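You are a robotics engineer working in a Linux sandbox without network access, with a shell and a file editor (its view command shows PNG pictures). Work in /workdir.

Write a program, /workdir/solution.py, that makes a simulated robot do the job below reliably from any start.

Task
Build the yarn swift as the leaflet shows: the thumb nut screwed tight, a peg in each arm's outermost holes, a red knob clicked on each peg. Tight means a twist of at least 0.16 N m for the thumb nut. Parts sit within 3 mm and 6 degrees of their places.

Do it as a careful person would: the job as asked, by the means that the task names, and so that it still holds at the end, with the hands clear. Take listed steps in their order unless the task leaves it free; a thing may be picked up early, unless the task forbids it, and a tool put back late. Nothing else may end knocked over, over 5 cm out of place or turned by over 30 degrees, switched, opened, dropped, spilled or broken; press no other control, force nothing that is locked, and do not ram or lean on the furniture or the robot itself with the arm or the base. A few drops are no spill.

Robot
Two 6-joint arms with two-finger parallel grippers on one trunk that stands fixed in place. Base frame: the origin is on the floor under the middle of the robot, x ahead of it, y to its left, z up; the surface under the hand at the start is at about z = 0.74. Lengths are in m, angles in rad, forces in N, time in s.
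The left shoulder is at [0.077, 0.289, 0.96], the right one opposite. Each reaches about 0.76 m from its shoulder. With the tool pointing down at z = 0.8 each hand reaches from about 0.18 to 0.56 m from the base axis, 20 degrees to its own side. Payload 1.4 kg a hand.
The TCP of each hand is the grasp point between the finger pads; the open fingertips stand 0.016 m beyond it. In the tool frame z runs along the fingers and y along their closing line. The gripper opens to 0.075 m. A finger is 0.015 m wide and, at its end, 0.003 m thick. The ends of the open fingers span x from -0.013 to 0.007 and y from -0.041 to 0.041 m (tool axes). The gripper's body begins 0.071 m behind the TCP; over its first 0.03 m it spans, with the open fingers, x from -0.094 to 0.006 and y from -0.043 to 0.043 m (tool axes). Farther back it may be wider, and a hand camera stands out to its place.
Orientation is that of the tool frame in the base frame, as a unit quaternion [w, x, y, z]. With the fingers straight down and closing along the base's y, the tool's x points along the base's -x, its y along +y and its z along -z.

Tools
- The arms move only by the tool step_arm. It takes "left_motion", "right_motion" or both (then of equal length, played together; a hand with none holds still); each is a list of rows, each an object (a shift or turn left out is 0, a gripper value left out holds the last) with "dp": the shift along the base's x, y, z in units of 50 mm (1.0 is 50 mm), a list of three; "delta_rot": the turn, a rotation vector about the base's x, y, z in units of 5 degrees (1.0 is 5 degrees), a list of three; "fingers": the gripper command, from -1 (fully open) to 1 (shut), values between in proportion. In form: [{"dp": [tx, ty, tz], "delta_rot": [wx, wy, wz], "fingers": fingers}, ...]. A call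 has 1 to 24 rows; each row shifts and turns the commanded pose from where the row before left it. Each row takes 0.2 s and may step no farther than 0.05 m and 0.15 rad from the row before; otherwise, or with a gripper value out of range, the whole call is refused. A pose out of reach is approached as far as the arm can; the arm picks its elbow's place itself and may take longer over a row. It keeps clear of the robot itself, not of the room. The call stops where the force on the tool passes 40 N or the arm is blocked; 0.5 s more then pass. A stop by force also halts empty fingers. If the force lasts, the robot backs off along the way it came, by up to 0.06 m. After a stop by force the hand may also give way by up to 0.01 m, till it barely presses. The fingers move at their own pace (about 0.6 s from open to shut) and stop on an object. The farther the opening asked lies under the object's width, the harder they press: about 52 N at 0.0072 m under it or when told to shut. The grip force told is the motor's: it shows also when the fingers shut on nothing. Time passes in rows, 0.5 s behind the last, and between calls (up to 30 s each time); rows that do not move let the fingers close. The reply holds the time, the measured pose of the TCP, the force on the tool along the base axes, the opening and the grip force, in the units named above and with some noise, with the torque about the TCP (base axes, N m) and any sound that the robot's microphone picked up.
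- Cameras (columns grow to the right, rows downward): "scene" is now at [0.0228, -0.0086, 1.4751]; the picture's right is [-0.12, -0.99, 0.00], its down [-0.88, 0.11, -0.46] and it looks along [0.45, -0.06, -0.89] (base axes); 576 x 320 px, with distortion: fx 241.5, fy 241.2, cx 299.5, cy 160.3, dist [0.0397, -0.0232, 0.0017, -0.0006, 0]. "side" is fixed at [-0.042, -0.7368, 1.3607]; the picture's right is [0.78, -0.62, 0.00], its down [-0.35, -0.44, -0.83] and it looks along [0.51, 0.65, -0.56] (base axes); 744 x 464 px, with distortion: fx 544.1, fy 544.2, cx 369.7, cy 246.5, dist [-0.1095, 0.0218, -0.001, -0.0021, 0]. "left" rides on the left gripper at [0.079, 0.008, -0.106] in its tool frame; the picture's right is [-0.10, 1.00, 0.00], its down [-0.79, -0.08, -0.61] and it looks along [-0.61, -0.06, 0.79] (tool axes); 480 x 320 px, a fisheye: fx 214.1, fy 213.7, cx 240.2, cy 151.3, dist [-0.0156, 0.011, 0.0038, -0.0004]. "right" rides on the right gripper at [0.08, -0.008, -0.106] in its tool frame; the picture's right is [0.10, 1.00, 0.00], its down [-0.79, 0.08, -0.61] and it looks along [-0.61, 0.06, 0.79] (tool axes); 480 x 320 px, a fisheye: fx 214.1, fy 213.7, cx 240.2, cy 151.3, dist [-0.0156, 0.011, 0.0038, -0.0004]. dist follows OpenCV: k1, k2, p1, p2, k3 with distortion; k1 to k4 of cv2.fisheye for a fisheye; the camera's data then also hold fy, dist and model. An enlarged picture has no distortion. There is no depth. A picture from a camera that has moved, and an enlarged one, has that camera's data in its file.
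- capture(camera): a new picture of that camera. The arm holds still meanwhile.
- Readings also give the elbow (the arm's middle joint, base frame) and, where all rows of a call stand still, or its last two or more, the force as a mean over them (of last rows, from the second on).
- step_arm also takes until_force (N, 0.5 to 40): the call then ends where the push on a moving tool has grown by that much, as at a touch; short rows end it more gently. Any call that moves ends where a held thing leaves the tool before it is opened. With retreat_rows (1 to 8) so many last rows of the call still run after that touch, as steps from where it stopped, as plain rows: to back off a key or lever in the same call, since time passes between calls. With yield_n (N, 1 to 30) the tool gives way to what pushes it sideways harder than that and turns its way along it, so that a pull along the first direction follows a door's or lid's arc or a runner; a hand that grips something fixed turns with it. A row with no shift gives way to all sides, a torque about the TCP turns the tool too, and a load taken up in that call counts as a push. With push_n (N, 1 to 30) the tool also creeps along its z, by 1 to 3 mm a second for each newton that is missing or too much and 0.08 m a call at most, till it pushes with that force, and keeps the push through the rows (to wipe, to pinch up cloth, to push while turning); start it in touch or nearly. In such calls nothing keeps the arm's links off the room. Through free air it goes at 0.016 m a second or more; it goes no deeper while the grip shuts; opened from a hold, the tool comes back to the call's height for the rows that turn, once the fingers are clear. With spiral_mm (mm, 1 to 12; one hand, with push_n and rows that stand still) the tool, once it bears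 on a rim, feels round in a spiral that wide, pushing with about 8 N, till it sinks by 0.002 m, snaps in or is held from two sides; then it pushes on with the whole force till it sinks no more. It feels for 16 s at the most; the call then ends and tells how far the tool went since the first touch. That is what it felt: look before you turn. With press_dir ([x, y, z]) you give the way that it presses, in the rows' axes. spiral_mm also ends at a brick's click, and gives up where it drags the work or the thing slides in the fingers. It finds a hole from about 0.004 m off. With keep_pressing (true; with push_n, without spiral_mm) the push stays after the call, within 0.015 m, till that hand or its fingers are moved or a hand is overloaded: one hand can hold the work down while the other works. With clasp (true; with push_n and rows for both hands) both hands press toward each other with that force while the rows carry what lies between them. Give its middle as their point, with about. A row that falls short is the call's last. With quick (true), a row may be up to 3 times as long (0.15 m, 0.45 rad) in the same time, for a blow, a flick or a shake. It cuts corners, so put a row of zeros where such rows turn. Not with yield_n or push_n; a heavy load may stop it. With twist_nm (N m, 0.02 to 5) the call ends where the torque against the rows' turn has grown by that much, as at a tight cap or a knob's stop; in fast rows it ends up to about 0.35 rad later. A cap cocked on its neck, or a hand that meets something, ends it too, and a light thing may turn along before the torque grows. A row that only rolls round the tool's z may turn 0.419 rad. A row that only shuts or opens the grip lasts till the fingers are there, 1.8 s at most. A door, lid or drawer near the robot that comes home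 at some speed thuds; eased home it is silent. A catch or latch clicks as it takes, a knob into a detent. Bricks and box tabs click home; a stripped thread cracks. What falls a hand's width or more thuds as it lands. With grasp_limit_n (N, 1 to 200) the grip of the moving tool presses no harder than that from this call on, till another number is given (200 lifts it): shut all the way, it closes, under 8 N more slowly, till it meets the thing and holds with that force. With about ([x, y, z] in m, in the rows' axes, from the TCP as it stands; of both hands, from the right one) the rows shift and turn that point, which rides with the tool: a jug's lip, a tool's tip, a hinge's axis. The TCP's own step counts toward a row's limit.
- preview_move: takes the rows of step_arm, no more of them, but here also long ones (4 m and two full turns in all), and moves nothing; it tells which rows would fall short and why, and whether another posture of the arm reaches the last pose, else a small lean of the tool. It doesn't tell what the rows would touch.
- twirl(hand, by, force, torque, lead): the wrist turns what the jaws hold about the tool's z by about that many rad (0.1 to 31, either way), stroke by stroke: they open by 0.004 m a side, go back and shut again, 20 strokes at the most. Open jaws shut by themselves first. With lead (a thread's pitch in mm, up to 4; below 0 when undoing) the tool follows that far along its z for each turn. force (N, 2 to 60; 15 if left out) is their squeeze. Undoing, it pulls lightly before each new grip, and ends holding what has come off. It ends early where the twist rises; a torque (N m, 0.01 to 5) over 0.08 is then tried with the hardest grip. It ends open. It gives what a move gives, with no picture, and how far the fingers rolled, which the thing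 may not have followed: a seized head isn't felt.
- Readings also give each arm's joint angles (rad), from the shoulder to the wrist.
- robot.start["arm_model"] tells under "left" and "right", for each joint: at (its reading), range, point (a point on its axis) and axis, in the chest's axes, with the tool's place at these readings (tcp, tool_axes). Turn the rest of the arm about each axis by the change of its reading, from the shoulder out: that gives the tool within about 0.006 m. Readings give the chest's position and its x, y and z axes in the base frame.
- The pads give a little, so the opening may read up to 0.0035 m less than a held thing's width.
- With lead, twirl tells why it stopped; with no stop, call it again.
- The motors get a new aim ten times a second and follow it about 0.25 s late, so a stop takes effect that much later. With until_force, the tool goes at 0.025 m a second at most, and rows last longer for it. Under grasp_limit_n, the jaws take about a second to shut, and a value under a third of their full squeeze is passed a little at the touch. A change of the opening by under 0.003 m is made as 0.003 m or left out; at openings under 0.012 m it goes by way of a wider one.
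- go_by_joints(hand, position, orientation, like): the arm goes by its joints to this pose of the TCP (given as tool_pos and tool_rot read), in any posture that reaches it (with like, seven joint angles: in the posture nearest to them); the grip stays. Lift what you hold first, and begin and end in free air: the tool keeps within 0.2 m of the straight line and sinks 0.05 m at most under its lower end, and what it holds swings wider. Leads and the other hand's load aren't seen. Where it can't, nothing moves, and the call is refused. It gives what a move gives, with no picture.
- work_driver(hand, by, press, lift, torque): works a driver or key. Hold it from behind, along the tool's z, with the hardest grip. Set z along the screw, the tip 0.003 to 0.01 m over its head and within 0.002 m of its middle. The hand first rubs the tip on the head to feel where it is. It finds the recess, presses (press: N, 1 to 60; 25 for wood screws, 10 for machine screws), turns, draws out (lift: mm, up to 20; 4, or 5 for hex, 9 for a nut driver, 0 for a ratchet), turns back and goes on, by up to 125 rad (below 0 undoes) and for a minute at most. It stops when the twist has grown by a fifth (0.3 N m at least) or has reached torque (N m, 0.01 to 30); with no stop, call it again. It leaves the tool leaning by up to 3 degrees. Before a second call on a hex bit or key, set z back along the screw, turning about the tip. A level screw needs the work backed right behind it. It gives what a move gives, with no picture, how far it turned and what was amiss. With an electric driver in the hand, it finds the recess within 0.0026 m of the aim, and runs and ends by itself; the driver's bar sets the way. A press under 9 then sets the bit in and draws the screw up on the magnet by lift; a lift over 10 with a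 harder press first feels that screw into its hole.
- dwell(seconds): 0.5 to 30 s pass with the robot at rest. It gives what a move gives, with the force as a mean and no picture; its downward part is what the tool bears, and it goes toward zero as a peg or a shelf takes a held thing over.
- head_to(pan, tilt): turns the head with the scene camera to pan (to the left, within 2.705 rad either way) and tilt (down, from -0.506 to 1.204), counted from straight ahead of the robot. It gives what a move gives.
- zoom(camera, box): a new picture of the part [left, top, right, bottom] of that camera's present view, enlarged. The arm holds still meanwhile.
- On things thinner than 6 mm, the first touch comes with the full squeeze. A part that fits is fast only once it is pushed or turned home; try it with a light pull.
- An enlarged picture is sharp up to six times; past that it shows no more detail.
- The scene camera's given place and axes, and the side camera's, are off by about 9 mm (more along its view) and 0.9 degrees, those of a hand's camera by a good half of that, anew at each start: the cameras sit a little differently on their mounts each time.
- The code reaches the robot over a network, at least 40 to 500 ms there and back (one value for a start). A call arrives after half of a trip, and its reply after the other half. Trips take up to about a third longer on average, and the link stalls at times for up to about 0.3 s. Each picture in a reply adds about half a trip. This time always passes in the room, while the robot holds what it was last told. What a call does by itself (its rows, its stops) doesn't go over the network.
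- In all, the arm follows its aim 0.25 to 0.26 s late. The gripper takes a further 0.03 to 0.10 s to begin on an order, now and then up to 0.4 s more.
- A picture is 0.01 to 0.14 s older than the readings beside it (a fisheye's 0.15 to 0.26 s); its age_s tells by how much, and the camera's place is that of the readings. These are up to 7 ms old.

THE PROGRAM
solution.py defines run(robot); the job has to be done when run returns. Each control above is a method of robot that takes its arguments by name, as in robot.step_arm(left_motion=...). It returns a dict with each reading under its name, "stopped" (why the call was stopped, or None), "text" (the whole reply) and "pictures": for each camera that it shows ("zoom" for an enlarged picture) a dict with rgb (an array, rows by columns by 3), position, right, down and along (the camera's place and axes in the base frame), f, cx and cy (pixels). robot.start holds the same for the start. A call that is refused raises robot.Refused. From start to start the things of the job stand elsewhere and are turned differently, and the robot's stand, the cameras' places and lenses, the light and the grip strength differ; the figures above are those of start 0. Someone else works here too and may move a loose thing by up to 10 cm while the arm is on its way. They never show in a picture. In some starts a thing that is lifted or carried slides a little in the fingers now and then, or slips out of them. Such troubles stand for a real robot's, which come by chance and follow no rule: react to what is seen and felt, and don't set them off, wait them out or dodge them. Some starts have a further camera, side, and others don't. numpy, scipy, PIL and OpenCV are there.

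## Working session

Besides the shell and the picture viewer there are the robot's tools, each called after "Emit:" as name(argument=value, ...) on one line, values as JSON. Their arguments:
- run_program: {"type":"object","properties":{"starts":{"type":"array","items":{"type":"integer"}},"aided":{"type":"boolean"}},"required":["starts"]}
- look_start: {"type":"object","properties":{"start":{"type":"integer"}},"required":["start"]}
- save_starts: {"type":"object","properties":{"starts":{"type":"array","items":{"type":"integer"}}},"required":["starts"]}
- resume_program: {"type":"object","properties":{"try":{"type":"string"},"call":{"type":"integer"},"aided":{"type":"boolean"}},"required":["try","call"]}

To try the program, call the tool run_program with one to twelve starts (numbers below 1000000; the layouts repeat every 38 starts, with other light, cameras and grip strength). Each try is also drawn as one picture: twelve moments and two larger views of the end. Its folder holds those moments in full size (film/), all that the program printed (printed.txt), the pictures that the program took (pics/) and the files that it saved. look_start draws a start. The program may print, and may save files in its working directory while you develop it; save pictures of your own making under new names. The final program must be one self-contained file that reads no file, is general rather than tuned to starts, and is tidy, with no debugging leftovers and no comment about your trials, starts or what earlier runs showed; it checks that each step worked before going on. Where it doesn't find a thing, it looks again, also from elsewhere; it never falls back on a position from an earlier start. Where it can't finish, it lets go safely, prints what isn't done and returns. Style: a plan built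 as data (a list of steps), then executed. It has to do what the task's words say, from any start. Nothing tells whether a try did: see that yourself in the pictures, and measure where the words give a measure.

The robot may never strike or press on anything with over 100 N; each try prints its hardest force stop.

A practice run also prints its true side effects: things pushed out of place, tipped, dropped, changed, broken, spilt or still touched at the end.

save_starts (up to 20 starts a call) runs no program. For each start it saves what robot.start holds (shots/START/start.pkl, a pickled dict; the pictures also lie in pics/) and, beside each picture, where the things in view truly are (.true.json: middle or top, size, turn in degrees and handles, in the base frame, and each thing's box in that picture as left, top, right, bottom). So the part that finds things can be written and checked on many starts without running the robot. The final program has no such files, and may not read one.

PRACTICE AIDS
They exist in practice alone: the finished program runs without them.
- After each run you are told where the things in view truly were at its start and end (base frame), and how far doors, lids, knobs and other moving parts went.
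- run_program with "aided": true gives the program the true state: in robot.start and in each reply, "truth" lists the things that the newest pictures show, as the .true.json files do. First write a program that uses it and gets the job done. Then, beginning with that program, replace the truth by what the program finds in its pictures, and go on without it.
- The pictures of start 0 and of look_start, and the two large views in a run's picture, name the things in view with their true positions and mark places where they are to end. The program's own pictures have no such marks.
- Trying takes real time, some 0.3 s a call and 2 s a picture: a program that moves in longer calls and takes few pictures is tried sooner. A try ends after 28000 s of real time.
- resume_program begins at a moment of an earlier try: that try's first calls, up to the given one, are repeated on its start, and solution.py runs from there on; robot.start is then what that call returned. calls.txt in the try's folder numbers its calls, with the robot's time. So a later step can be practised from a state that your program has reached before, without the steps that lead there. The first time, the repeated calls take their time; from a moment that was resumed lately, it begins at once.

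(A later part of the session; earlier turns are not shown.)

```bash
cd /workdir && cat src/d_arm.py
```

```text
# --------------------------------------------------------------------------- the arms

FRICTION = np.array([7, 26, 18, 22, 18, 18]) * 1e-3      # how far a moving joint trails its aim
SCATTER = np.array([1.5, 4, 4, 3, 3, 4]) * 1e-3          # how much a joint's stop scatters
STIFFNESS = np.array([80, 80, 80, 10, 10, 10])           # N m for each rad that a joint trails
OPEN = 0.075


class Setback(Exception):
    """A step did not go as it should."""


class Chain:
    """The six joints of one arm."""

    def __init__(self, model, chest):
        used = [k for k, (low, high) in enumerate(model["range"]) if high > low]
        self.home = np.array(model["at"])[used]
        self.low, self.high = np.array(model["range"])[used].T
        self.points = apply(chest, np.array(model["point"])[used])
        self.axes = unit(np.array(model["axis"])[used] @ chest[:3, :3].T)
        self.tool = chest @ pose(model["tcp"], squared(np.array(model["tool_axes"]).T))
        upper, fore = unit(np.diff(self.points[1:4], axis=0))
        self.low[1:3] = -0.2, self.home[2] - np.arccos(upper @ fore) + 0.1

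    def forward(self, q):
        """Tool poses and Jacobians for rows of joint angles."""
        q = np.atleast_2d(q)
        T = np.tile(np.eye(4), (len(q), 1, 1))
        axes, points = np.zeros((2, len(q), 6, 3))
        for k, (axis, point) in enumerate(zip(self.axes, self.points)):
            axes[:, k], points[:, k] = T[:, :3, :3] @ axis, T[:, :3, :3] @ point + T[:, :3, 3]
            step = np.tile(np.eye(4), (len(q), 1, 1))
            step[:, :3, :3] = Rotation.from_rotvec((q[:, k:k + 1] - self.home[k]) * axis).as_matrix()
            step[:, :3, 3] = point - step[:, :3, :3] @ point
            T = T @ step
        T = T @ self.tool
        J = np.concatenate([np.cross(axes, T[:, None, :3, 3] - points), axes], 2)
        return T, J.transpose(0, 2, 1)

    def solve(self, goals, seed=None, offset=0.0):
        """Readings for tool poses, and how far each stays from its limits (-1: no reach)."""
        goals = np.reshape(goals, (-1, 4, 4))
        q = np.tile(self.home if seed is None else seed, (len(goals), 1))
        if seed is None:
            q[:, 0] += (self.bearing(goals[:, :3, 3]) - self.bearing(self.points[3])) * self.axes[0, 2]
            q[:, 5] = 0
        for _ in range(25):
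            T, J = self.forward(q + offset)
            error = pose_errors(goals, T)
            if np.abs(error).max() < 2e-5:
                break
            Jt = J.transpose(0, 2, 1)
            step = (Jt @ np.linalg.solve(J @ Jt + 2e-5 * np.eye(6), error[..., None]))[..., 0]
            q = np.clip(q + step / np.maximum(1, np.abs(step).max(1, keepdims=True) / 0.5),
                        self.low, self.high)
        margin = np.minimum(q - self.low, self.high - q).min(1)
        return q, np.where(np.abs(error).max(1) < 1e-3, margin, -1.0)

    def bearing(self, points):
        away = np.asarray(points)[..., :2] - self.points[0, :2]
        return np.arctan2(away[..., 1], away[..., 0])

    def distance(self, point):
        return np.linalg.norm((point - self.points[0])[..., :2], axis=-1)


class Arm:
    """One arm: its readings, what they are off by, and moves that allow for friction.

    Joint angles are always those that are read; poses are always true ones.
    """

    def __init__(self, robot, hand):
        start = robot.start
        chest = pose(start["chest position"], squared(np.array(start["chest axes"]).T))
        self.robot, self.hand, self.chain = robot, hand, Chain(start["arm_model"][hand], chest)
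        self.q, self.load, self.lag = self.chain.home, None, np.array([-FRICTION, FRICTION])
        self.error, self.heard = np.zeros(12), ""
        self.doubt = np.diag(np.r_[0.02, 0.02, 0.03, [0.05] * 3, 0.012, 0.012, 0.004, [0.01] * 3] ** 2)
        self.note(start)
        self.aim, self.adrift, self.looked, self.calibrated = self.q.copy(), False, None, False
        self.lens = View(start["pictures"][hand])
        self.mount = inv(self.reading) @ self.lens.T

    def note(self, reply):
        w, *xyz = reply[self.hand + "_tool_rot"]
        self.reading = pose(reply[self.hand + "_tool_pos"], Rotation.from_quat([*xyz, w]).as_matrix())
        self.q = self.chain.solve(self.reading, self.q)[0][0]
        self.opening, self.twist = reply[self.hand + "_opening"], reply[self.hand + "_torque"][2]
        self.heard += str(reply.get("heard") or "")
        return reply

    def forward(self, q):
        T, J = self.chain.forward(q + self.error[:6])
        return nudged(T, self.error[6:]), J

    def solve(self, goals, seed=None):
        return self.chain.solve(nudged(np.reshape(goals, (-1, 4, 4)), -self.error[6:]), seed,
                                self.error[:6])

    @property
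    def T(self):
        return self.forward(self.q)[0][0]

    def since_look(self):
        """How far the joints have gone since the hand was last seen, at most 1; 4 before that."""
        return 4.0 if self.looked is None else min(1.0, np.abs(self.q - self.looked).max())

    def correct(self, T):
        """Shares what the tool is seen to be off by between the joints and a local remainder."""
        moved = min(1.0, self.since_look())
        self.doubt[6:, 6:] += spread(0.5 + 2 * moved, 0.1 + 0.4 * moved)
        poses, J = self.forward(self.q)
        H = np.c_[J[0], np.eye(6)]
        gain = self.doubt @ H.T @ np.linalg.inv(H @ self.doubt @ H.T)
        self.doubt -= gain @ H @ self.doubt
        for _ in range(2):
            self.error += gain @ pose_errors(T[None], self.T[None])[0]
        self.looked = self.q.copy()

    def rows(self, aims, grip=None):
        """Rows that take the commanded pose through these joint angles."""
        poses = self.chain.forward(np.vstack([self.aim, aims]))[0]
        rows = []
        for step in pose_errors(poses[1:], poses[:-1]):
            count = int(max(np.linalg.norm(step[:3]) / 0.049, np.linalg.norm(step[3:]) / 0.148)) + 1
            row = {"dp": (step[:3] / count / 0.05).tolist(),
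                   "delta_rot": (step[3:] / count / (5 * DEG)).tolist()}
            if grip is not None:
                row["fingers"] = float(np.clip(1 - 2 * grip / OPEN, -1, 1))
            rows += [row] * count
        return rows

    def send(self, aims, grip=None, **options):
        rows = self.rows(aims, grip)
        self.aim = np.array(aims[-1])
        for first in range(0, len(rows), 24):
            reply = self.note(self.robot.step_arm(
                **{self.hand + "_motion": rows[first:first + 24]}, **options))
            if reply["stopped"] or any(key.startswith(self.hand + " hand out") for key in reply):
                self.aim, self.adrift = self.q.copy(), True
                break
        if self.load is not None and self.opening < 0.006:
            kind, self.load = self.load.kind, None
            raise Setback(f"the {kind} has left the fingers")
        return reply

    def follow(self, path, grip=None, free=True, push=0.0, **options):
        """Goes through joint angles, each joint aimed ahead by what its friction takes,
        and by what makes the tool press down with the force push.

        After a move in free air, what is left over goes into the next moves' allowance.
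        """
        last, way, aims = self.q.copy(), np.zeros(6, int), []
        for q in path:
            moves = np.abs(q - last) > 1e-3
            way[moves], last[moves] = np.sign(q - last)[moves], q[moves]
            aims.append(last + np.choose(way + 1, [self.lag[0], self.lag.mean(0), self.lag[1]]))
        aims = list(aims - np.reshape(push, (-1, 1)) * self.forward(np.array(path))[1][:, 2] / STIFFNESS)
        adrift, self.adrift = self.adrift, False
        reply = self.send(aims + aims[-1:] * 2, grip, **options)
        if free and not self.adrift:
            if adrift:
                self.aim += self.q - last
            else:
                share = np.array([(way < 0) * 0.7 + (way > 0) * 0.3, (way > 0) * 0.7 + (way < 0) * 0.3])
                self.lag += share * np.clip(last - self.q, -0.03, 0.03)
        self.adrift |= adrift and not free
        return reply

    def line(self, *goals, pace=0.03):
        """Joint angles along straight lines through tool poses."""
        poses = [self.T]
        for goal in goals:
            T, error = poses[-1], pose_errors(goal[None], poses[-1][None])[0]
            count = int(max(np.linalg.norm(error[:3]), 0.3 * np.linalg.norm(error[3:])) / pace) + 1
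            poses += [nudged(T, error * t / count) for t in range(1, count + 1)]
        q, margin = self.solve(poses[1:], self.q)
        if margin.min() < 0:
            raise Setback(f"the {self.hand} hand does not reach that far")
        return q

    def sweep(self, *corners, pace=0.04):
        """Joint angles, a row's length apart, along straight lines through the corners."""
        path = [self.q]
        for corner in corners:
            q = path[-1]
            poses = self.chain.forward(q + np.linspace(0, 1, 9)[:, None] * (corner - q))[0]
            steps = pose_errors(poses[1:], poses[:-1])
            count = int(8 * max(np.linalg.norm(steps[:, :3], axis=1).max(),
                                0.29 * np.linalg.norm(steps[:, 3:], axis=1).max()) / pace) + 1
            path += [q + (corner - q) * t / count for t in range(1, count + 1)]
        return np.array(path[1:])

    def move(self, *goals, pace=0.03, **options):
        return self.follow(self.line(*goals, pace=pace), **options)

    def grip(self, opening, **options):
        return self.send([self.aim], opening, **options)

    def trim(self, goal, point, slack, rounds=6):
        """Nudges those joints that best bring a point of the tool to its place at the goal.

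        slack holds, as rows, shifts and turns of about the size that may be left over.
        Gives what is left over in those units.
        """
        weight, at = np.linalg.inv(slack).T, pose(point)
        for attempt in range(rounds + 1):
            T, J = (a[0] for a in self.forward(self.q))
            J[:3] += np.cross(J[3:].T, T[:3, :3] @ point).T
            A, error = weight @ J, weight @ pose_errors((goal @ at)[None], (T @ at)[None])[0]
            if np.abs(error).max() < 1 or attempt == rounds:
                return np.abs(error).max()
            choices = []
            for chosen in map(np.array, itertools.product((False, True), repeat=6)):
                if chosen.any():
                    step = np.zeros(6)
                    step[chosen] = np.linalg.lstsq(A[:, chosen], error, rcond=None)[0]
                    scatter = ((A * SCATTER)[:, chosen] ** 2).sum() * (0.3 if attempt < rounds - 3 else 1)
                    choices.append((((error - A @ step) ** 2).sum() + 0.3 * np.abs(step / 0.05).sum()
                                    + scatter, step))
            cost, step = min(choices, key=lambda choice: choice[0])
            if cost > error @ error:
                return np.abs(error).max()
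            self.follow([self.q + step])
```

```bash
cd /workdir && cat src/c_vision.py src/e_find.py
```

```text
# --------------------------------------------------------------------------- fitting pictures

def features(rgb):
    """Two hues and a lightness, all such that a colour cast cancels in a difference."""
    r, g, b = np.moveaxis(np.log(np.asarray(rgb, np.float32) + 12), -1, 0)
    return np.stack([r - g, 0.7 * (b - g), 0.15 * (r + g + b)], -1)


MAT_LOOK = np.float32([-0.18, -0.1, 2.3])
SWELL = 0.25 * MM                                         # how much an outline may be off its model all round


class View:
    """One picture with its lens."""

    def __init__(self, picture):
        self.rgb = np.asarray(picture["rgb"], np.float32)
        self.smooth = cv2.GaussianBlur(self.rgb, (0, 0), 0.7)
        self.features = features(self.smooth)
        self.green = np.float32((self.features[..., :2] < (-0.05, -0.02)).all(-1))
        greens = self.features[self.green > 0]
        self.tones = self.features - (np.median(greens, 0) if len(greens) > 500 else MAT_LOOK)
        self.f = np.array([picture["f"], picture.get("fy", picture["f"])])
        self.centre = np.array([picture["cx"], picture["cy"]])
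        self.size = np.array(self.rgb.shape[1::-1])
        self.dist, self.fisheye = picture.get("dist"), picture.get("model") == "fisheye"
        axes = np.column_stack([picture["right"], picture["down"], picture["along"]])
        self.T = pose(picture["position"], Rotation.from_matrix(axes).as_matrix())

    def project(self, P):
        """Pixels of points given in the camera's axes."""
        xy, z, k = P[..., :2], P[..., 2:], self.dist
        if self.fisheye:
            r = np.linalg.norm(xy, axis=-1, keepdims=True) + 1e-12
            t = np.arctan2(r, z)
            xy = xy / r * t * np.polyval([k[3], k[2], k[1], k[0], 1], t * t)
        else:
            xy = xy / np.maximum(z, 1e-4)
            if k is not None:
                r = np.minimum((xy ** 2).sum(-1, keepdims=True), 2.5)
                x, y = xy[..., :1], xy[..., 1:]
                xy = xy * np.polyval([k[4], k[1], k[0], 1], r) + np.concatenate(
                    [2 * k[2] * x * y + k[3] * (r + 2 * x * x),
                     k[2] * (r + 2 * y * y) + 2 * k[3] * x * y], -1)
        return xy * self.f + self.centre

    def rays(self, uv):
        """Directions, in the camera's axes, that pixels look along."""
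        xy = ((np.asarray(uv, float) - self.centre) / self.f).reshape(-1, 1, 2)
        if self.dist is not None:
            lens = cv2.fisheye if self.fisheye else cv2
            xy = lens.undistortPoints(xy, np.eye(3), np.array(self.dist, float))
        return unit(np.c_[xy.reshape(-1, 2), np.ones(len(xy))])

    def shows(self, uv, margin=3):
        inside = ((uv > margin) & (uv < self.size - 1 - margin)).all(-1)
        if self.fisheye:
            inside &= np.linalg.norm(uv - self.centre, axis=-1) < 0.48 * self.size[0] - margin
        return inside


def read(image, uv):
    return cv2.remap(image, uv.astype(np.float32), None, cv2.INTER_LINEAR,
                     borderMode=cv2.BORDER_REPLICATE)


def cast(placed, rays):
    """Depth, stuff and body of the first solid on each ray from the camera."""
    depth = np.full(len(rays), np.inf)
    stuff, owner = np.full(len(rays), STUFF.index("unknown")), np.full(len(rays), -1)
    for index, (body, M) in enumerate(placed):
        origin, local = inv(M)[:3, 3], rays @ M[:3, :3]
        for solid in body.solids:
            d = solid.hit(origin, local) - (0.002 if solid.stuff == STUFF.index("hole") else 0)
            nearer = d < depth
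            depth[nearer], stuff[nearer], owner[nearer] = d[nearer], solid.stuff, index
    return depth, stuff, owner


class Outline:
    """Points on the edges that a view should show, with the contrast expected across each."""

    def __init__(self, view, placed, only=None, step=4.0):
        found = [np.zeros((0, 8))]
        for index, (body, M) in enumerate(placed):
            if only is None or body in only:
                found += [self._contour(view, solid, M, index, step) for solid in body.solids]
        found = np.vstack(found)
        P, out, owner, stuff = found[:, :3], found[:, 3:6], found[:, 6].astype(int), found[:, 7]
        far = np.linalg.norm(P, axis=1)
        aside = out * far[:, None] / view.f[0]
        depth, seen, whose = (a.reshape(4, -1) for a in cast(
            placed, unit(np.vstack([P + k * aside for k in (-2.0, -0.6, 0.6, 3.0)]))))
        contrast = PALETTE[:, seen[2]] - PALETTE[:, seen[1]]
        keep = ((seen[0] == stuff) & (seen[1] == stuff) & (whose[1] == owner)
                & (np.abs(depth[1] - far) < 0.008) & (depth[2] > far - 0.003)
                & (seen[2] == seen[3]) & (seen[2] != STUFF.index("unknown"))
                & (np.linalg.norm(contrast[0], axis=1) > 0.12))
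        self.P, self.out, self.owner = P[keep], out[keep], owner[keep]
        self.contrast = contrast[:, keep] / np.maximum((contrast[:, keep] ** 2).sum(2, keepdims=True), 0.03)
        self.uv = view.project(self.P)
        along = view.project(self.P + 1e-5 * np.cross(self.out, unit(self.P))) - self.uv
        normal = unit(along[:, ::-1] * [1, -1])
        across = ((view.project(self.P + 1e-5 * self.out) - self.uv) * normal).sum(1) / 1e-5
        self.normal, self.scale = normal * np.sign(across)[:, None], np.abs(across)

    @staticmethod
    def _contour(view, solid, M, index, step):
        origin = inv(M)[:3, 3]
        a, b, n, m = solid.pieces.transpose(1, 0, 2)
        rim = (((a - origin) * n).sum(1) > 0) != (((a - origin) * m).sum(1) > 0)
        if solid.stuff == STUFF.index("hole"):
            rim = (np.abs(n[:, 2] - m[:, 2]) > 0.5) & (np.abs(a[:, 2] - origin[2])
                                                       < np.abs(solid.centre[2] - origin[2]))
        a, b, outward = apply(M, a[rim]), apply(M, b[rim]), (n + m)[rim]
        ua, ub = view.project(a), view.project(b)
        length = np.linalg.norm(ub - ua, axis=1) * (view.shows(ua, -20) | view.shows(ub, -20))
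        length = np.cumsum(np.minimum(length, 100) * (a[:, 2] > 0.01))
        if not len(length) or length[-1] < step:
            return np.zeros((0, 8))
        marks = np.arange(step / 2, length[-1], step)
        k = np.searchsorted(length, marks)
        t = (length[k] - marks) / np.diff(np.r_[0, length])[k]
        P = b[k] + t[:, None] * (a - b)[k]
        out = unit(np.cross((b - a)[k], P))
        if solid.stuff == STUFF.index("hole"):
            outward = outward * [1, 1, 0]
        out *= np.sign((out * (outward[k] @ M[:3, :3].T)).sum(1))[:, None]
        rows = np.c_[P, out, np.full(len(P), index), np.full(len(P), solid.stuff)]
        return rows[view.shows(view.project(P))]

    def likeness(self, change):
        """How well changes of colour, one row for each point, agree with the expected ones."""
        wanted = self.contrast[:, :, None]
        share = (change * wanted).sum(-1)
        amiss = np.sqrt(np.maximum((change ** 2).sum(-1) * (wanted ** 2).sum(-1) - share ** 2, 0))
        return (share - 0.5 * amiss).max(0)

    def measure(self, view, reach):
        """How many pixels outward each edge truly lies, and whether it was found."""
        s = np.arange(-reach - 3, reach + 4)
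        profile = read(view.features, self.uv[:, None] + s[:, None] * self.normal[:, None])
        like = self.likeness(profile[:, 4:] - profile[:, :-4])
        peak = (like[:, 1:-1] >= like[:, :-2]) & (like[:, 1:-1] >= like[:, 2:])
        like, s = like[:, 1:-1] * peak, s[3:-3]
        best = (np.minimum(like, 0.8) * np.exp(-0.6 * (s / reach) ** 2)).argmax(1)
        offset, found = s[best].astype(float), like[np.arange(len(best)), best] > 0.25
        fine = np.arange(-2.5, 2.6, 0.5)
        for _ in range(2):
            colour = read(view.smooth, self.uv[:, None]
                          + (offset[:, None] + fine)[..., None] * self.normal[:, None])
            inner, outer = colour[:, :2].mean(1, keepdims=True), colour[:, -2:].mean(1, keepdims=True)
            share = ((colour - inner) * (outer - inner)).sum(-1) / (((outer - inner) ** 2).sum(-1) + 1)
            offset += np.clip(5.5 * (0.5 - np.clip(share, 0, 1).mean(1)), -1, 1)
        return offset, found

    def scan(self, view, motions, width):
        """Mean likeness of the outline after each of many motions in the camera's axes."""
        if not len(self.P):
            return np.zeros(len(motions))
        uv = view.project(np.einsum("mij,nj->nmi", motions[:, :3, :3], self.P) + motions[:, :3, 3])
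        blurred = cv2.GaussianBlur(view.features, (0, 0), 0.5 * width)
        aside = width * self.normal[:, None]
        like = self.likeness(read(blurred, uv + aside) - read(blurred, uv - aside))
        return (np.clip(like, 0, 0.8) * view.shows(uv)).mean(0)


class Sight:
    """Pictures from one standing camera, whose pose C in the room is known to within cov.

    mount is the camera's pose in the tool's frame, where carried bodies are given.
    """

    def __init__(self, views, C, cov, mount=None):
        self.views, self.C, self.cov, self.mount = list(views), C, cov, mount

    def frame(self, body):
        return inv(self.mount if body.carried else self.C)

    def place(self, bodies):
        return [(body, self.frame(body) @ body.T) for body in bodies]

    def aim(self, bodies, span):
        """Turns the camera to where the room's edges agree best with the first view."""
        view = self.views[0]
        for span, count in ((span, 15), (span / 5, 7)):
            outline = Outline(view, self.place(bodies), [b for b in bodies if not b.carried], 9)
            grid = np.linspace(-span, span, count)
            turns = list(itertools.product(grid, grid, np.linspace(-span, span, 5) * 0.7))
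            motions = np.array([pose(R=turn(w)) for w in turns])
            score = outline.scan(view, motions, max(2.0, view.f[0] * (grid[1] - grid[0]) * 0.7))
            self.C = self.C @ inv(motions[score.argmax()])

    def seek(self, body, bodies, axis, about, turns, span, pace=0.002):
        """Moves a body to where it best agrees with the first view: turned about an axis by
        any of these angles, and shifted across that axis by up to span."""
        view, frame, start, best = self.views[0], self.frame(body), body.T, (-np.inf,)
        steps = np.arange(-span, span + 1e-9, pace)
        shifts = np.array(list(itertools.product(steps, steps))) @ np.eye(3)[axis == 0]
        width = max(2.0, view.f[0] * pace / np.linalg.norm(apply(frame, about)))
        for group in np.array_split(turns, int(np.ptp(turns) / 0.28) + 1):
            body.place(turned(start, axis * group.mean(), about))
            poses = np.repeat([turned(start, axis * angle, about) for angle in group], len(shifts), 0)
            poses[:, :3, 3] += np.tile(shifts, (len(group), 1))
            outline = Outline(view, self.place(bodies), body.family, 6)
            score = outline.scan(view, frame @ poses @ inv(frame @ body.T), width)
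            score -= 0.03 * np.add.outer(np.abs(group), np.linalg.norm(shifts, axis=1) / (span + pace)).ravel()
            best = max(best, (score.max(), poses[score.argmax()]), key=lambda b: b[0])
        body.place(best[1])

    def fit(self, bodies, free=(), reaches=(10, 6, 4, 3, 3), camera=True, only=None, start=None):
        """Adjusts the camera and the free bodies, each held to its prior, to the edges seen."""
        movers = list(free)
        priors = [self.C if start is None else start] + [b.expected for b in movers]
        weights = [np.linalg.inv(c) for c in [self.cov if camera else np.eye(6) * 1e-14]
                   + [b.cov for b in movers]]
        for reach in reaches:
            placed = self.place(bodies)
            rows, offsets, owners, shown = [np.zeros((0, 6 + 7 * len(movers)))], [[]], [[]], [[]]
            for view in self.views:
                outline = Outline(view, placed, only, 3.0 if view.fisheye else 5.0)
                if len(outline.P):
                    closer = 1.0 if view is self.views[0] or reach < 4 else 1.5
                    offset, found = outline.measure(view, int(reach * closer))
                    rows.append(self._slopes(outline, placed, movers)[found])
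                    offsets.append(offset[found])
                    owners.append(outline.owner[found])
                    shown.append(outline.owner)
            J, r = np.vstack(rows), np.concatenate(offsets)
            drift = np.concatenate([untwist(inv(T0) @ T) for T0, T in
                                    zip(priors, [self.C] + [b.seat for b in movers])]
                                   + [np.zeros(len(movers))])
            prior = np.eye(len(drift)) / SWELL ** 2
            for k, w in enumerate(weights):
                prior[6 * k:6 * k + 6, 6 * k:6 * k + 6] = w
            d = np.zeros(len(drift))
            for width in np.array([1.0, 0.7, 0.5, 0.4, 0.3, 0.25]) * reach:
                w = 0.5 / (1 + ((r - J @ d) / width) ** 2) ** 2
                H = J.T @ (J * w[:, None]) + prior
                d = np.linalg.solve(H, J.T @ (w * r) - prior @ drift)
            self.C = self.C @ twist(d[:6])
            for k, body in enumerate(movers, 1):
                body.place(body.T @ twist(d[6 * k:6 * k + 6]))
        agree = np.concatenate(owners)[np.abs(r - J @ d) < 1.3]
        shown = np.concatenate(shown)
        for index, body in enumerate(bodies):
            if only is None or body in only:
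                body.seen = int((shown == index).sum())
                body.support = (agree == index).sum() / max(body.seen, 1)
        return len(agree) / max(len(shown), 1)

    @staticmethod
    def _slopes(outline, placed, movers):
        """Pixels that each edge point moves outward for each motion of camera and bodies,
        and for each body's swelling."""
        g = outline.out * outline.scale[:, None]
        J = np.zeros((len(g), 6 + 7 * len(movers)))
        bodies, frames = zip(*placed)
        in_room = np.array([not body.carried for body in bodies])[outline.owner]
        J[in_room, :6] = -np.c_[g, np.cross(outline.P, g)][in_room]
        for k, body in enumerate(movers):
            M = frames[bodies.index(body)]
            mine = np.array([other in body.family for other in bodies])[outline.owner]
            J[mine, 6 * k + 6:6 * k + 12] = np.c_[g @ M[:3, :3],
                                                  np.cross(outline.P - M[:3, 3], g) @ M[:3, :3]][mine]
            J[:, k - len(movers)] = outline.scale * (outline.owner == bodies.index(body))
        return J


# --------------------------------------------------------------------------- finding the parts

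CELL = 2 * MM                                             # the grid of a view from above
GRID = np.mgrid[-0.22:0.24:CELL, -0.5:0.5:CELL, 0:1].transpose(1, 2, 3, 0)[:, :, 0]
BARS = ("foot", "cross foot", "lower arm", "upper arm")
ALIKE = (BARS, ("washer",), ("peg",), ("knob",), ("spacer", "nut"))
TOPPLED = pose(R=turn(Y * np.pi / 2))


def on_top(T, shift=4.0, yaw=3.0):
    """How the pose of a thing on a level top may differ from T."""
    return carry_over(spread([shift, shift, 0.02], [0.01, 0.01, yaw]), pose(R=T[:3, :3]))


def rests(kind, x, y, yaw, lying):
    """Poses, in the board's frame, in which a loose part can lie with its middle over a point."""
    radius, height = extent(kind)
    out = np.r_[[x, y] - np.clip([x, y], *MAT.T * MM), 0]
    off, centred = np.linalg.norm(out), pose(-Z * height / 2)
    held = [T for T in FIXTURES.get(kind, []) if np.hypot(*(T[:2, 3] - (x, y))) < 0.012]
    if held or kind == "peg" and not lying:
        return held
    if lying:
        return [flat(x, y, radius - STEP * MM * (off > 0), yaw) @ TOPPLED @ centred]
    poses = [flat(x, y, 0, yaw)] * bool(off < 0.004 or kind in BARS and off < radius)
    poses += [flat(x, y, -STEP * MM, yaw)] * bool(off > radius - 0.004)
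    if 0 < off < radius + 0.004 and kind not in BARS:
        leans = np.arange(10, 37) * DEG
        beyond = (STEP * MM / np.sin(leans) - radius) * np.cos(leans)
        k = np.abs(beyond + height / 2 * np.sin(leans) - off).argmin()
        z = height / 2 * np.cos(leans[k]) - beyond[k] * np.tan(leans[k])
        poses.append(pose((x, y, z), turn(np.cross(Z, unit(out)) * leans[k])) @ centred)
    return poses


def favour(tones, stuff, behind):
    """How much more like a stuff colours are than like what else would show there."""
    misfits = [np.min([np.linalg.norm((tones - looks[k]) * [1, 1, 0.6], axis=-1) for looks in PALETTE], 0)
               for k in (behind, stuff)]
    return np.subtract(*np.minimum(misfits, 0.45)) * (behind != STUFF.index("unknown"))


def find_board(sight):
    """The pose of the board that best covers the green in the first view."""
    view, cell = sight.views[0], 4 * MM
    grid = np.mgrid[0:0.9:cell, -0.8:0.8:cell, TOP:TOP + 1].transpose(1, 2, 3, 0)[:, :, 0]
    uv = view.project(apply(inv(sight.C), grid))
    green = (read(view.green, uv) - 0.02) * view.shows(uv)
    plan = np.mgrid[-0.32:0.321:cell, -0.48:0.481:cell, 0:1].transpose(1, 2, 3, 0)[:, :, 0]
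    best = (0.2, None)
    for yaw in np.arange(-20, 21) * DEG:
        xy = (plan @ turn(Z * yaw))[..., :2] / MM
        on_mat, on_rack = (((xy > part[:, 0]) & (xy < part[:, 1])).all(-1) for part in (MAT, RACK))
        score = cv2.filter2D(green, -1, (on_mat - 2.0 * on_rack) / on_mat.sum(),
                             borderType=cv2.BORDER_CONSTANT)
        if score.max() > best[0]:
            best = (score.max(), flat(*grid[np.unravel_index(score.argmax(), score.shape)], yaw))
    return best[1]


class Search:
    """Looks for parts in what a sight shows beyond the bodies that are known."""

    def __init__(self, sight, bodies):
        self.sight, self.bodies, self.board = sight, list(bodies), bodies[0]

    def spots(self, kind, lying, count):
        """The places and yaws where a part's top view best matches the pictures."""
        radius, height = extent(kind)
        stance = pose(Z * radius) @ TOPPLED @ pose(-Z * height / 2) if lying else pose()
        half = 0.19 if kind in BARS else 0.05
        plan = np.mgrid[-half:half + 1e-6:CELL, -half:half + 1e-6:CELL, -3:-2].reshape(3, -1).T
        depth, stuffs, _ = cast([(Body(kind, pose()), pose(-3 * Z) @ stance)], unit(plan))
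        P = apply(inv(self.sight.C) @ self.board.T,
                  GRID + Z * (3 - np.median(depth[np.isfinite(depth)])))
        depth, behind, _ = (a.reshape(P.shape[:2]) for a in cast(
            self.sight.place(self.bodies), unit(P.reshape(-1, 3))))
        tones, seen = np.zeros(P.shape, np.float32), np.zeros(P.shape[:2], bool)
        for view in self.sight.views:
            uv = view.project(P)
            shown = view.shows(uv) & (P[..., 2] > 0.02)
            tones[shown], seen[shown] = read(view.tones, uv)[shown], True
        seen &= depth > np.linalg.norm(P, axis=-1) - 0.004
        side = int(np.sqrt(len(plan)))
        layers = [(favour(tones, stuff, behind) * seen,
                   np.float32(stuffs == stuff).reshape(side, side) * (3 if STUFF[stuff] == "hole" else 1))
                  for stuff in set(stuffs) - {STUFF.index("unknown")}]
        yaws = (np.arange(0, 180, 3) if kind in BARS else np.arange(0, 360, 15) if lying else [0])
        scores = np.zeros((len(yaws), *seen.shape), np.float32)
        for score, yaw in zip(scores, yaws):
            spin = cv2.getRotationMatrix2D((side // 2, side // 2), float(yaw), 1)
            for gain, mask in layers:
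                score += cv2.filter2D(gain, -1, cv2.warpAffine(mask, spin, (side, side)),
                                      borderType=cv2.BORDER_CONSTANT)
        score, found = scores.max(0), []
        for _ in range(count):
            k = np.unravel_index(score.argmax(), score.shape)
            yaw = yaws[scores[(slice(None), *k)].argmax()] * DEG
            found.append((*GRID[k][:2], yaw, lying))
            away = np.abs((GRID - GRID[k]) @ turn(Z * yaw))
            score[(away[..., 0] < (half if kind in BARS else 1.5 * radius)) & (away[..., 1] < 1.5 * radius)] = -np.inf
        return found

    def gain(self, body):
        """By how much the colours are better explained with the body: summed over its
        area in square mm, and on average."""
        M = self.sight.frame(body) @ body.T
        corners = apply(M, np.vstack([solid.corners for solid in body.solids]))
        view = max(self.sight.views, key=lambda v: v.f[0] * v.shows(v.project(corners)).mean() ** 3)
        low, high = (np.clip(f(view.project(corners), 0), 0, view.size) for f in (np.min, np.max))
        step = max(1, np.sqrt(np.prod(high - low) / 8000))
        uv = np.mgrid[low[0]:high[0] + 1:step, low[1]:high[1] + 1:step].reshape(2, -1).T
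        uv = uv[view.shows(uv, 0)]
        if len(uv) < 20:
            return 0.0, 0.0
        rays = view.rays(uv)
        depth, stuff, _ = cast([(body, M)], rays)
        far, behind, _ = cast(self.sight.place([b for b in self.bodies if b is not body]), rays)
        tones = read(view.tones, uv[None])[0]
        shown = depth < far - 0.001
        gains = favour(tones, stuff, behind)[shown]
        return gains @ (step * depth[shown] / view.f[0] / MM) ** 2, gains.sum() / max(len(gains), 20)

    def trial(self, kind, T):
        """A part fitted to the pictures from a pose in the board's frame."""
        T = self.board.T @ T
        body = Body(kind, T, on_top(T))
        self.sight.fit(self.bodies + [body], [body], (6, 4, 3), camera=False, only=[body])
        body.total, body.mean = self.gain(body)
        body.merit = body.total * (0.3 + body.support) * (0.75 if tilt_of(T) > 1 else 1)
        return body

    def resettle(self, body):
        """The best of the ways in which a part can rest about where it seems to be."""
        for _ in range(2):
            T = inv(self.board.T) @ body.T
            x, y, _ = apply(inv(self.board.T), body.middle)
            poses = [rest for lying in {False, tilt_of(T) > 1}
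                     for rest in rests(body.kind, x, y, np.arctan2(T[1, 2], T[0, 2]), lying)]
            body = max([self.trial(body.kind, T) for T in poses], key=lambda b: b.merit, default=body)
        return body

    def find(self, kinds, sure=0.55):
        """As many of these kinds of parts as the pictures show with that much support."""
        known = len(self.bodies)
        for group in ALIKE:
            wanted = [kind for kind in kinds if kind in group]
            self.accept([self.trial(kind, T) for kind in set(wanted)
                         for T in FIXTURES.get(kind, [])], wanted, sure)
            while wanted and self.accept(self.trials(wanted), wanted, sure):
                pass
        return self.bodies[known:]

    def trials(self, wanted):
        found = []
        for kind in sorted(set(wanted)):
            for lying in [False] * (kind != "peg") + [True] * (kind not in BARS + ("washer",)):
                found += [self.trial(kind, T) for spot in self.spots(kind, lying, len(wanted) + 2)
                          for T in rests(kind, *spot)]
        return [b if b.kind in BARS else self.resettle(b) for b in found if b.merit > 15]

    def accept(self, trials, wanted, sure):
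        count = len(wanted)
        for body in sorted(trials, key=lambda b: -b.merit):
            if (body.kind in wanted and body.support > sure
                    and self.gain(body)[0] > max(0.7 * body.total, 15)):
                wanted.remove(body.kind)
                self.bodies.append(body)
        return len(wanted) < count
```

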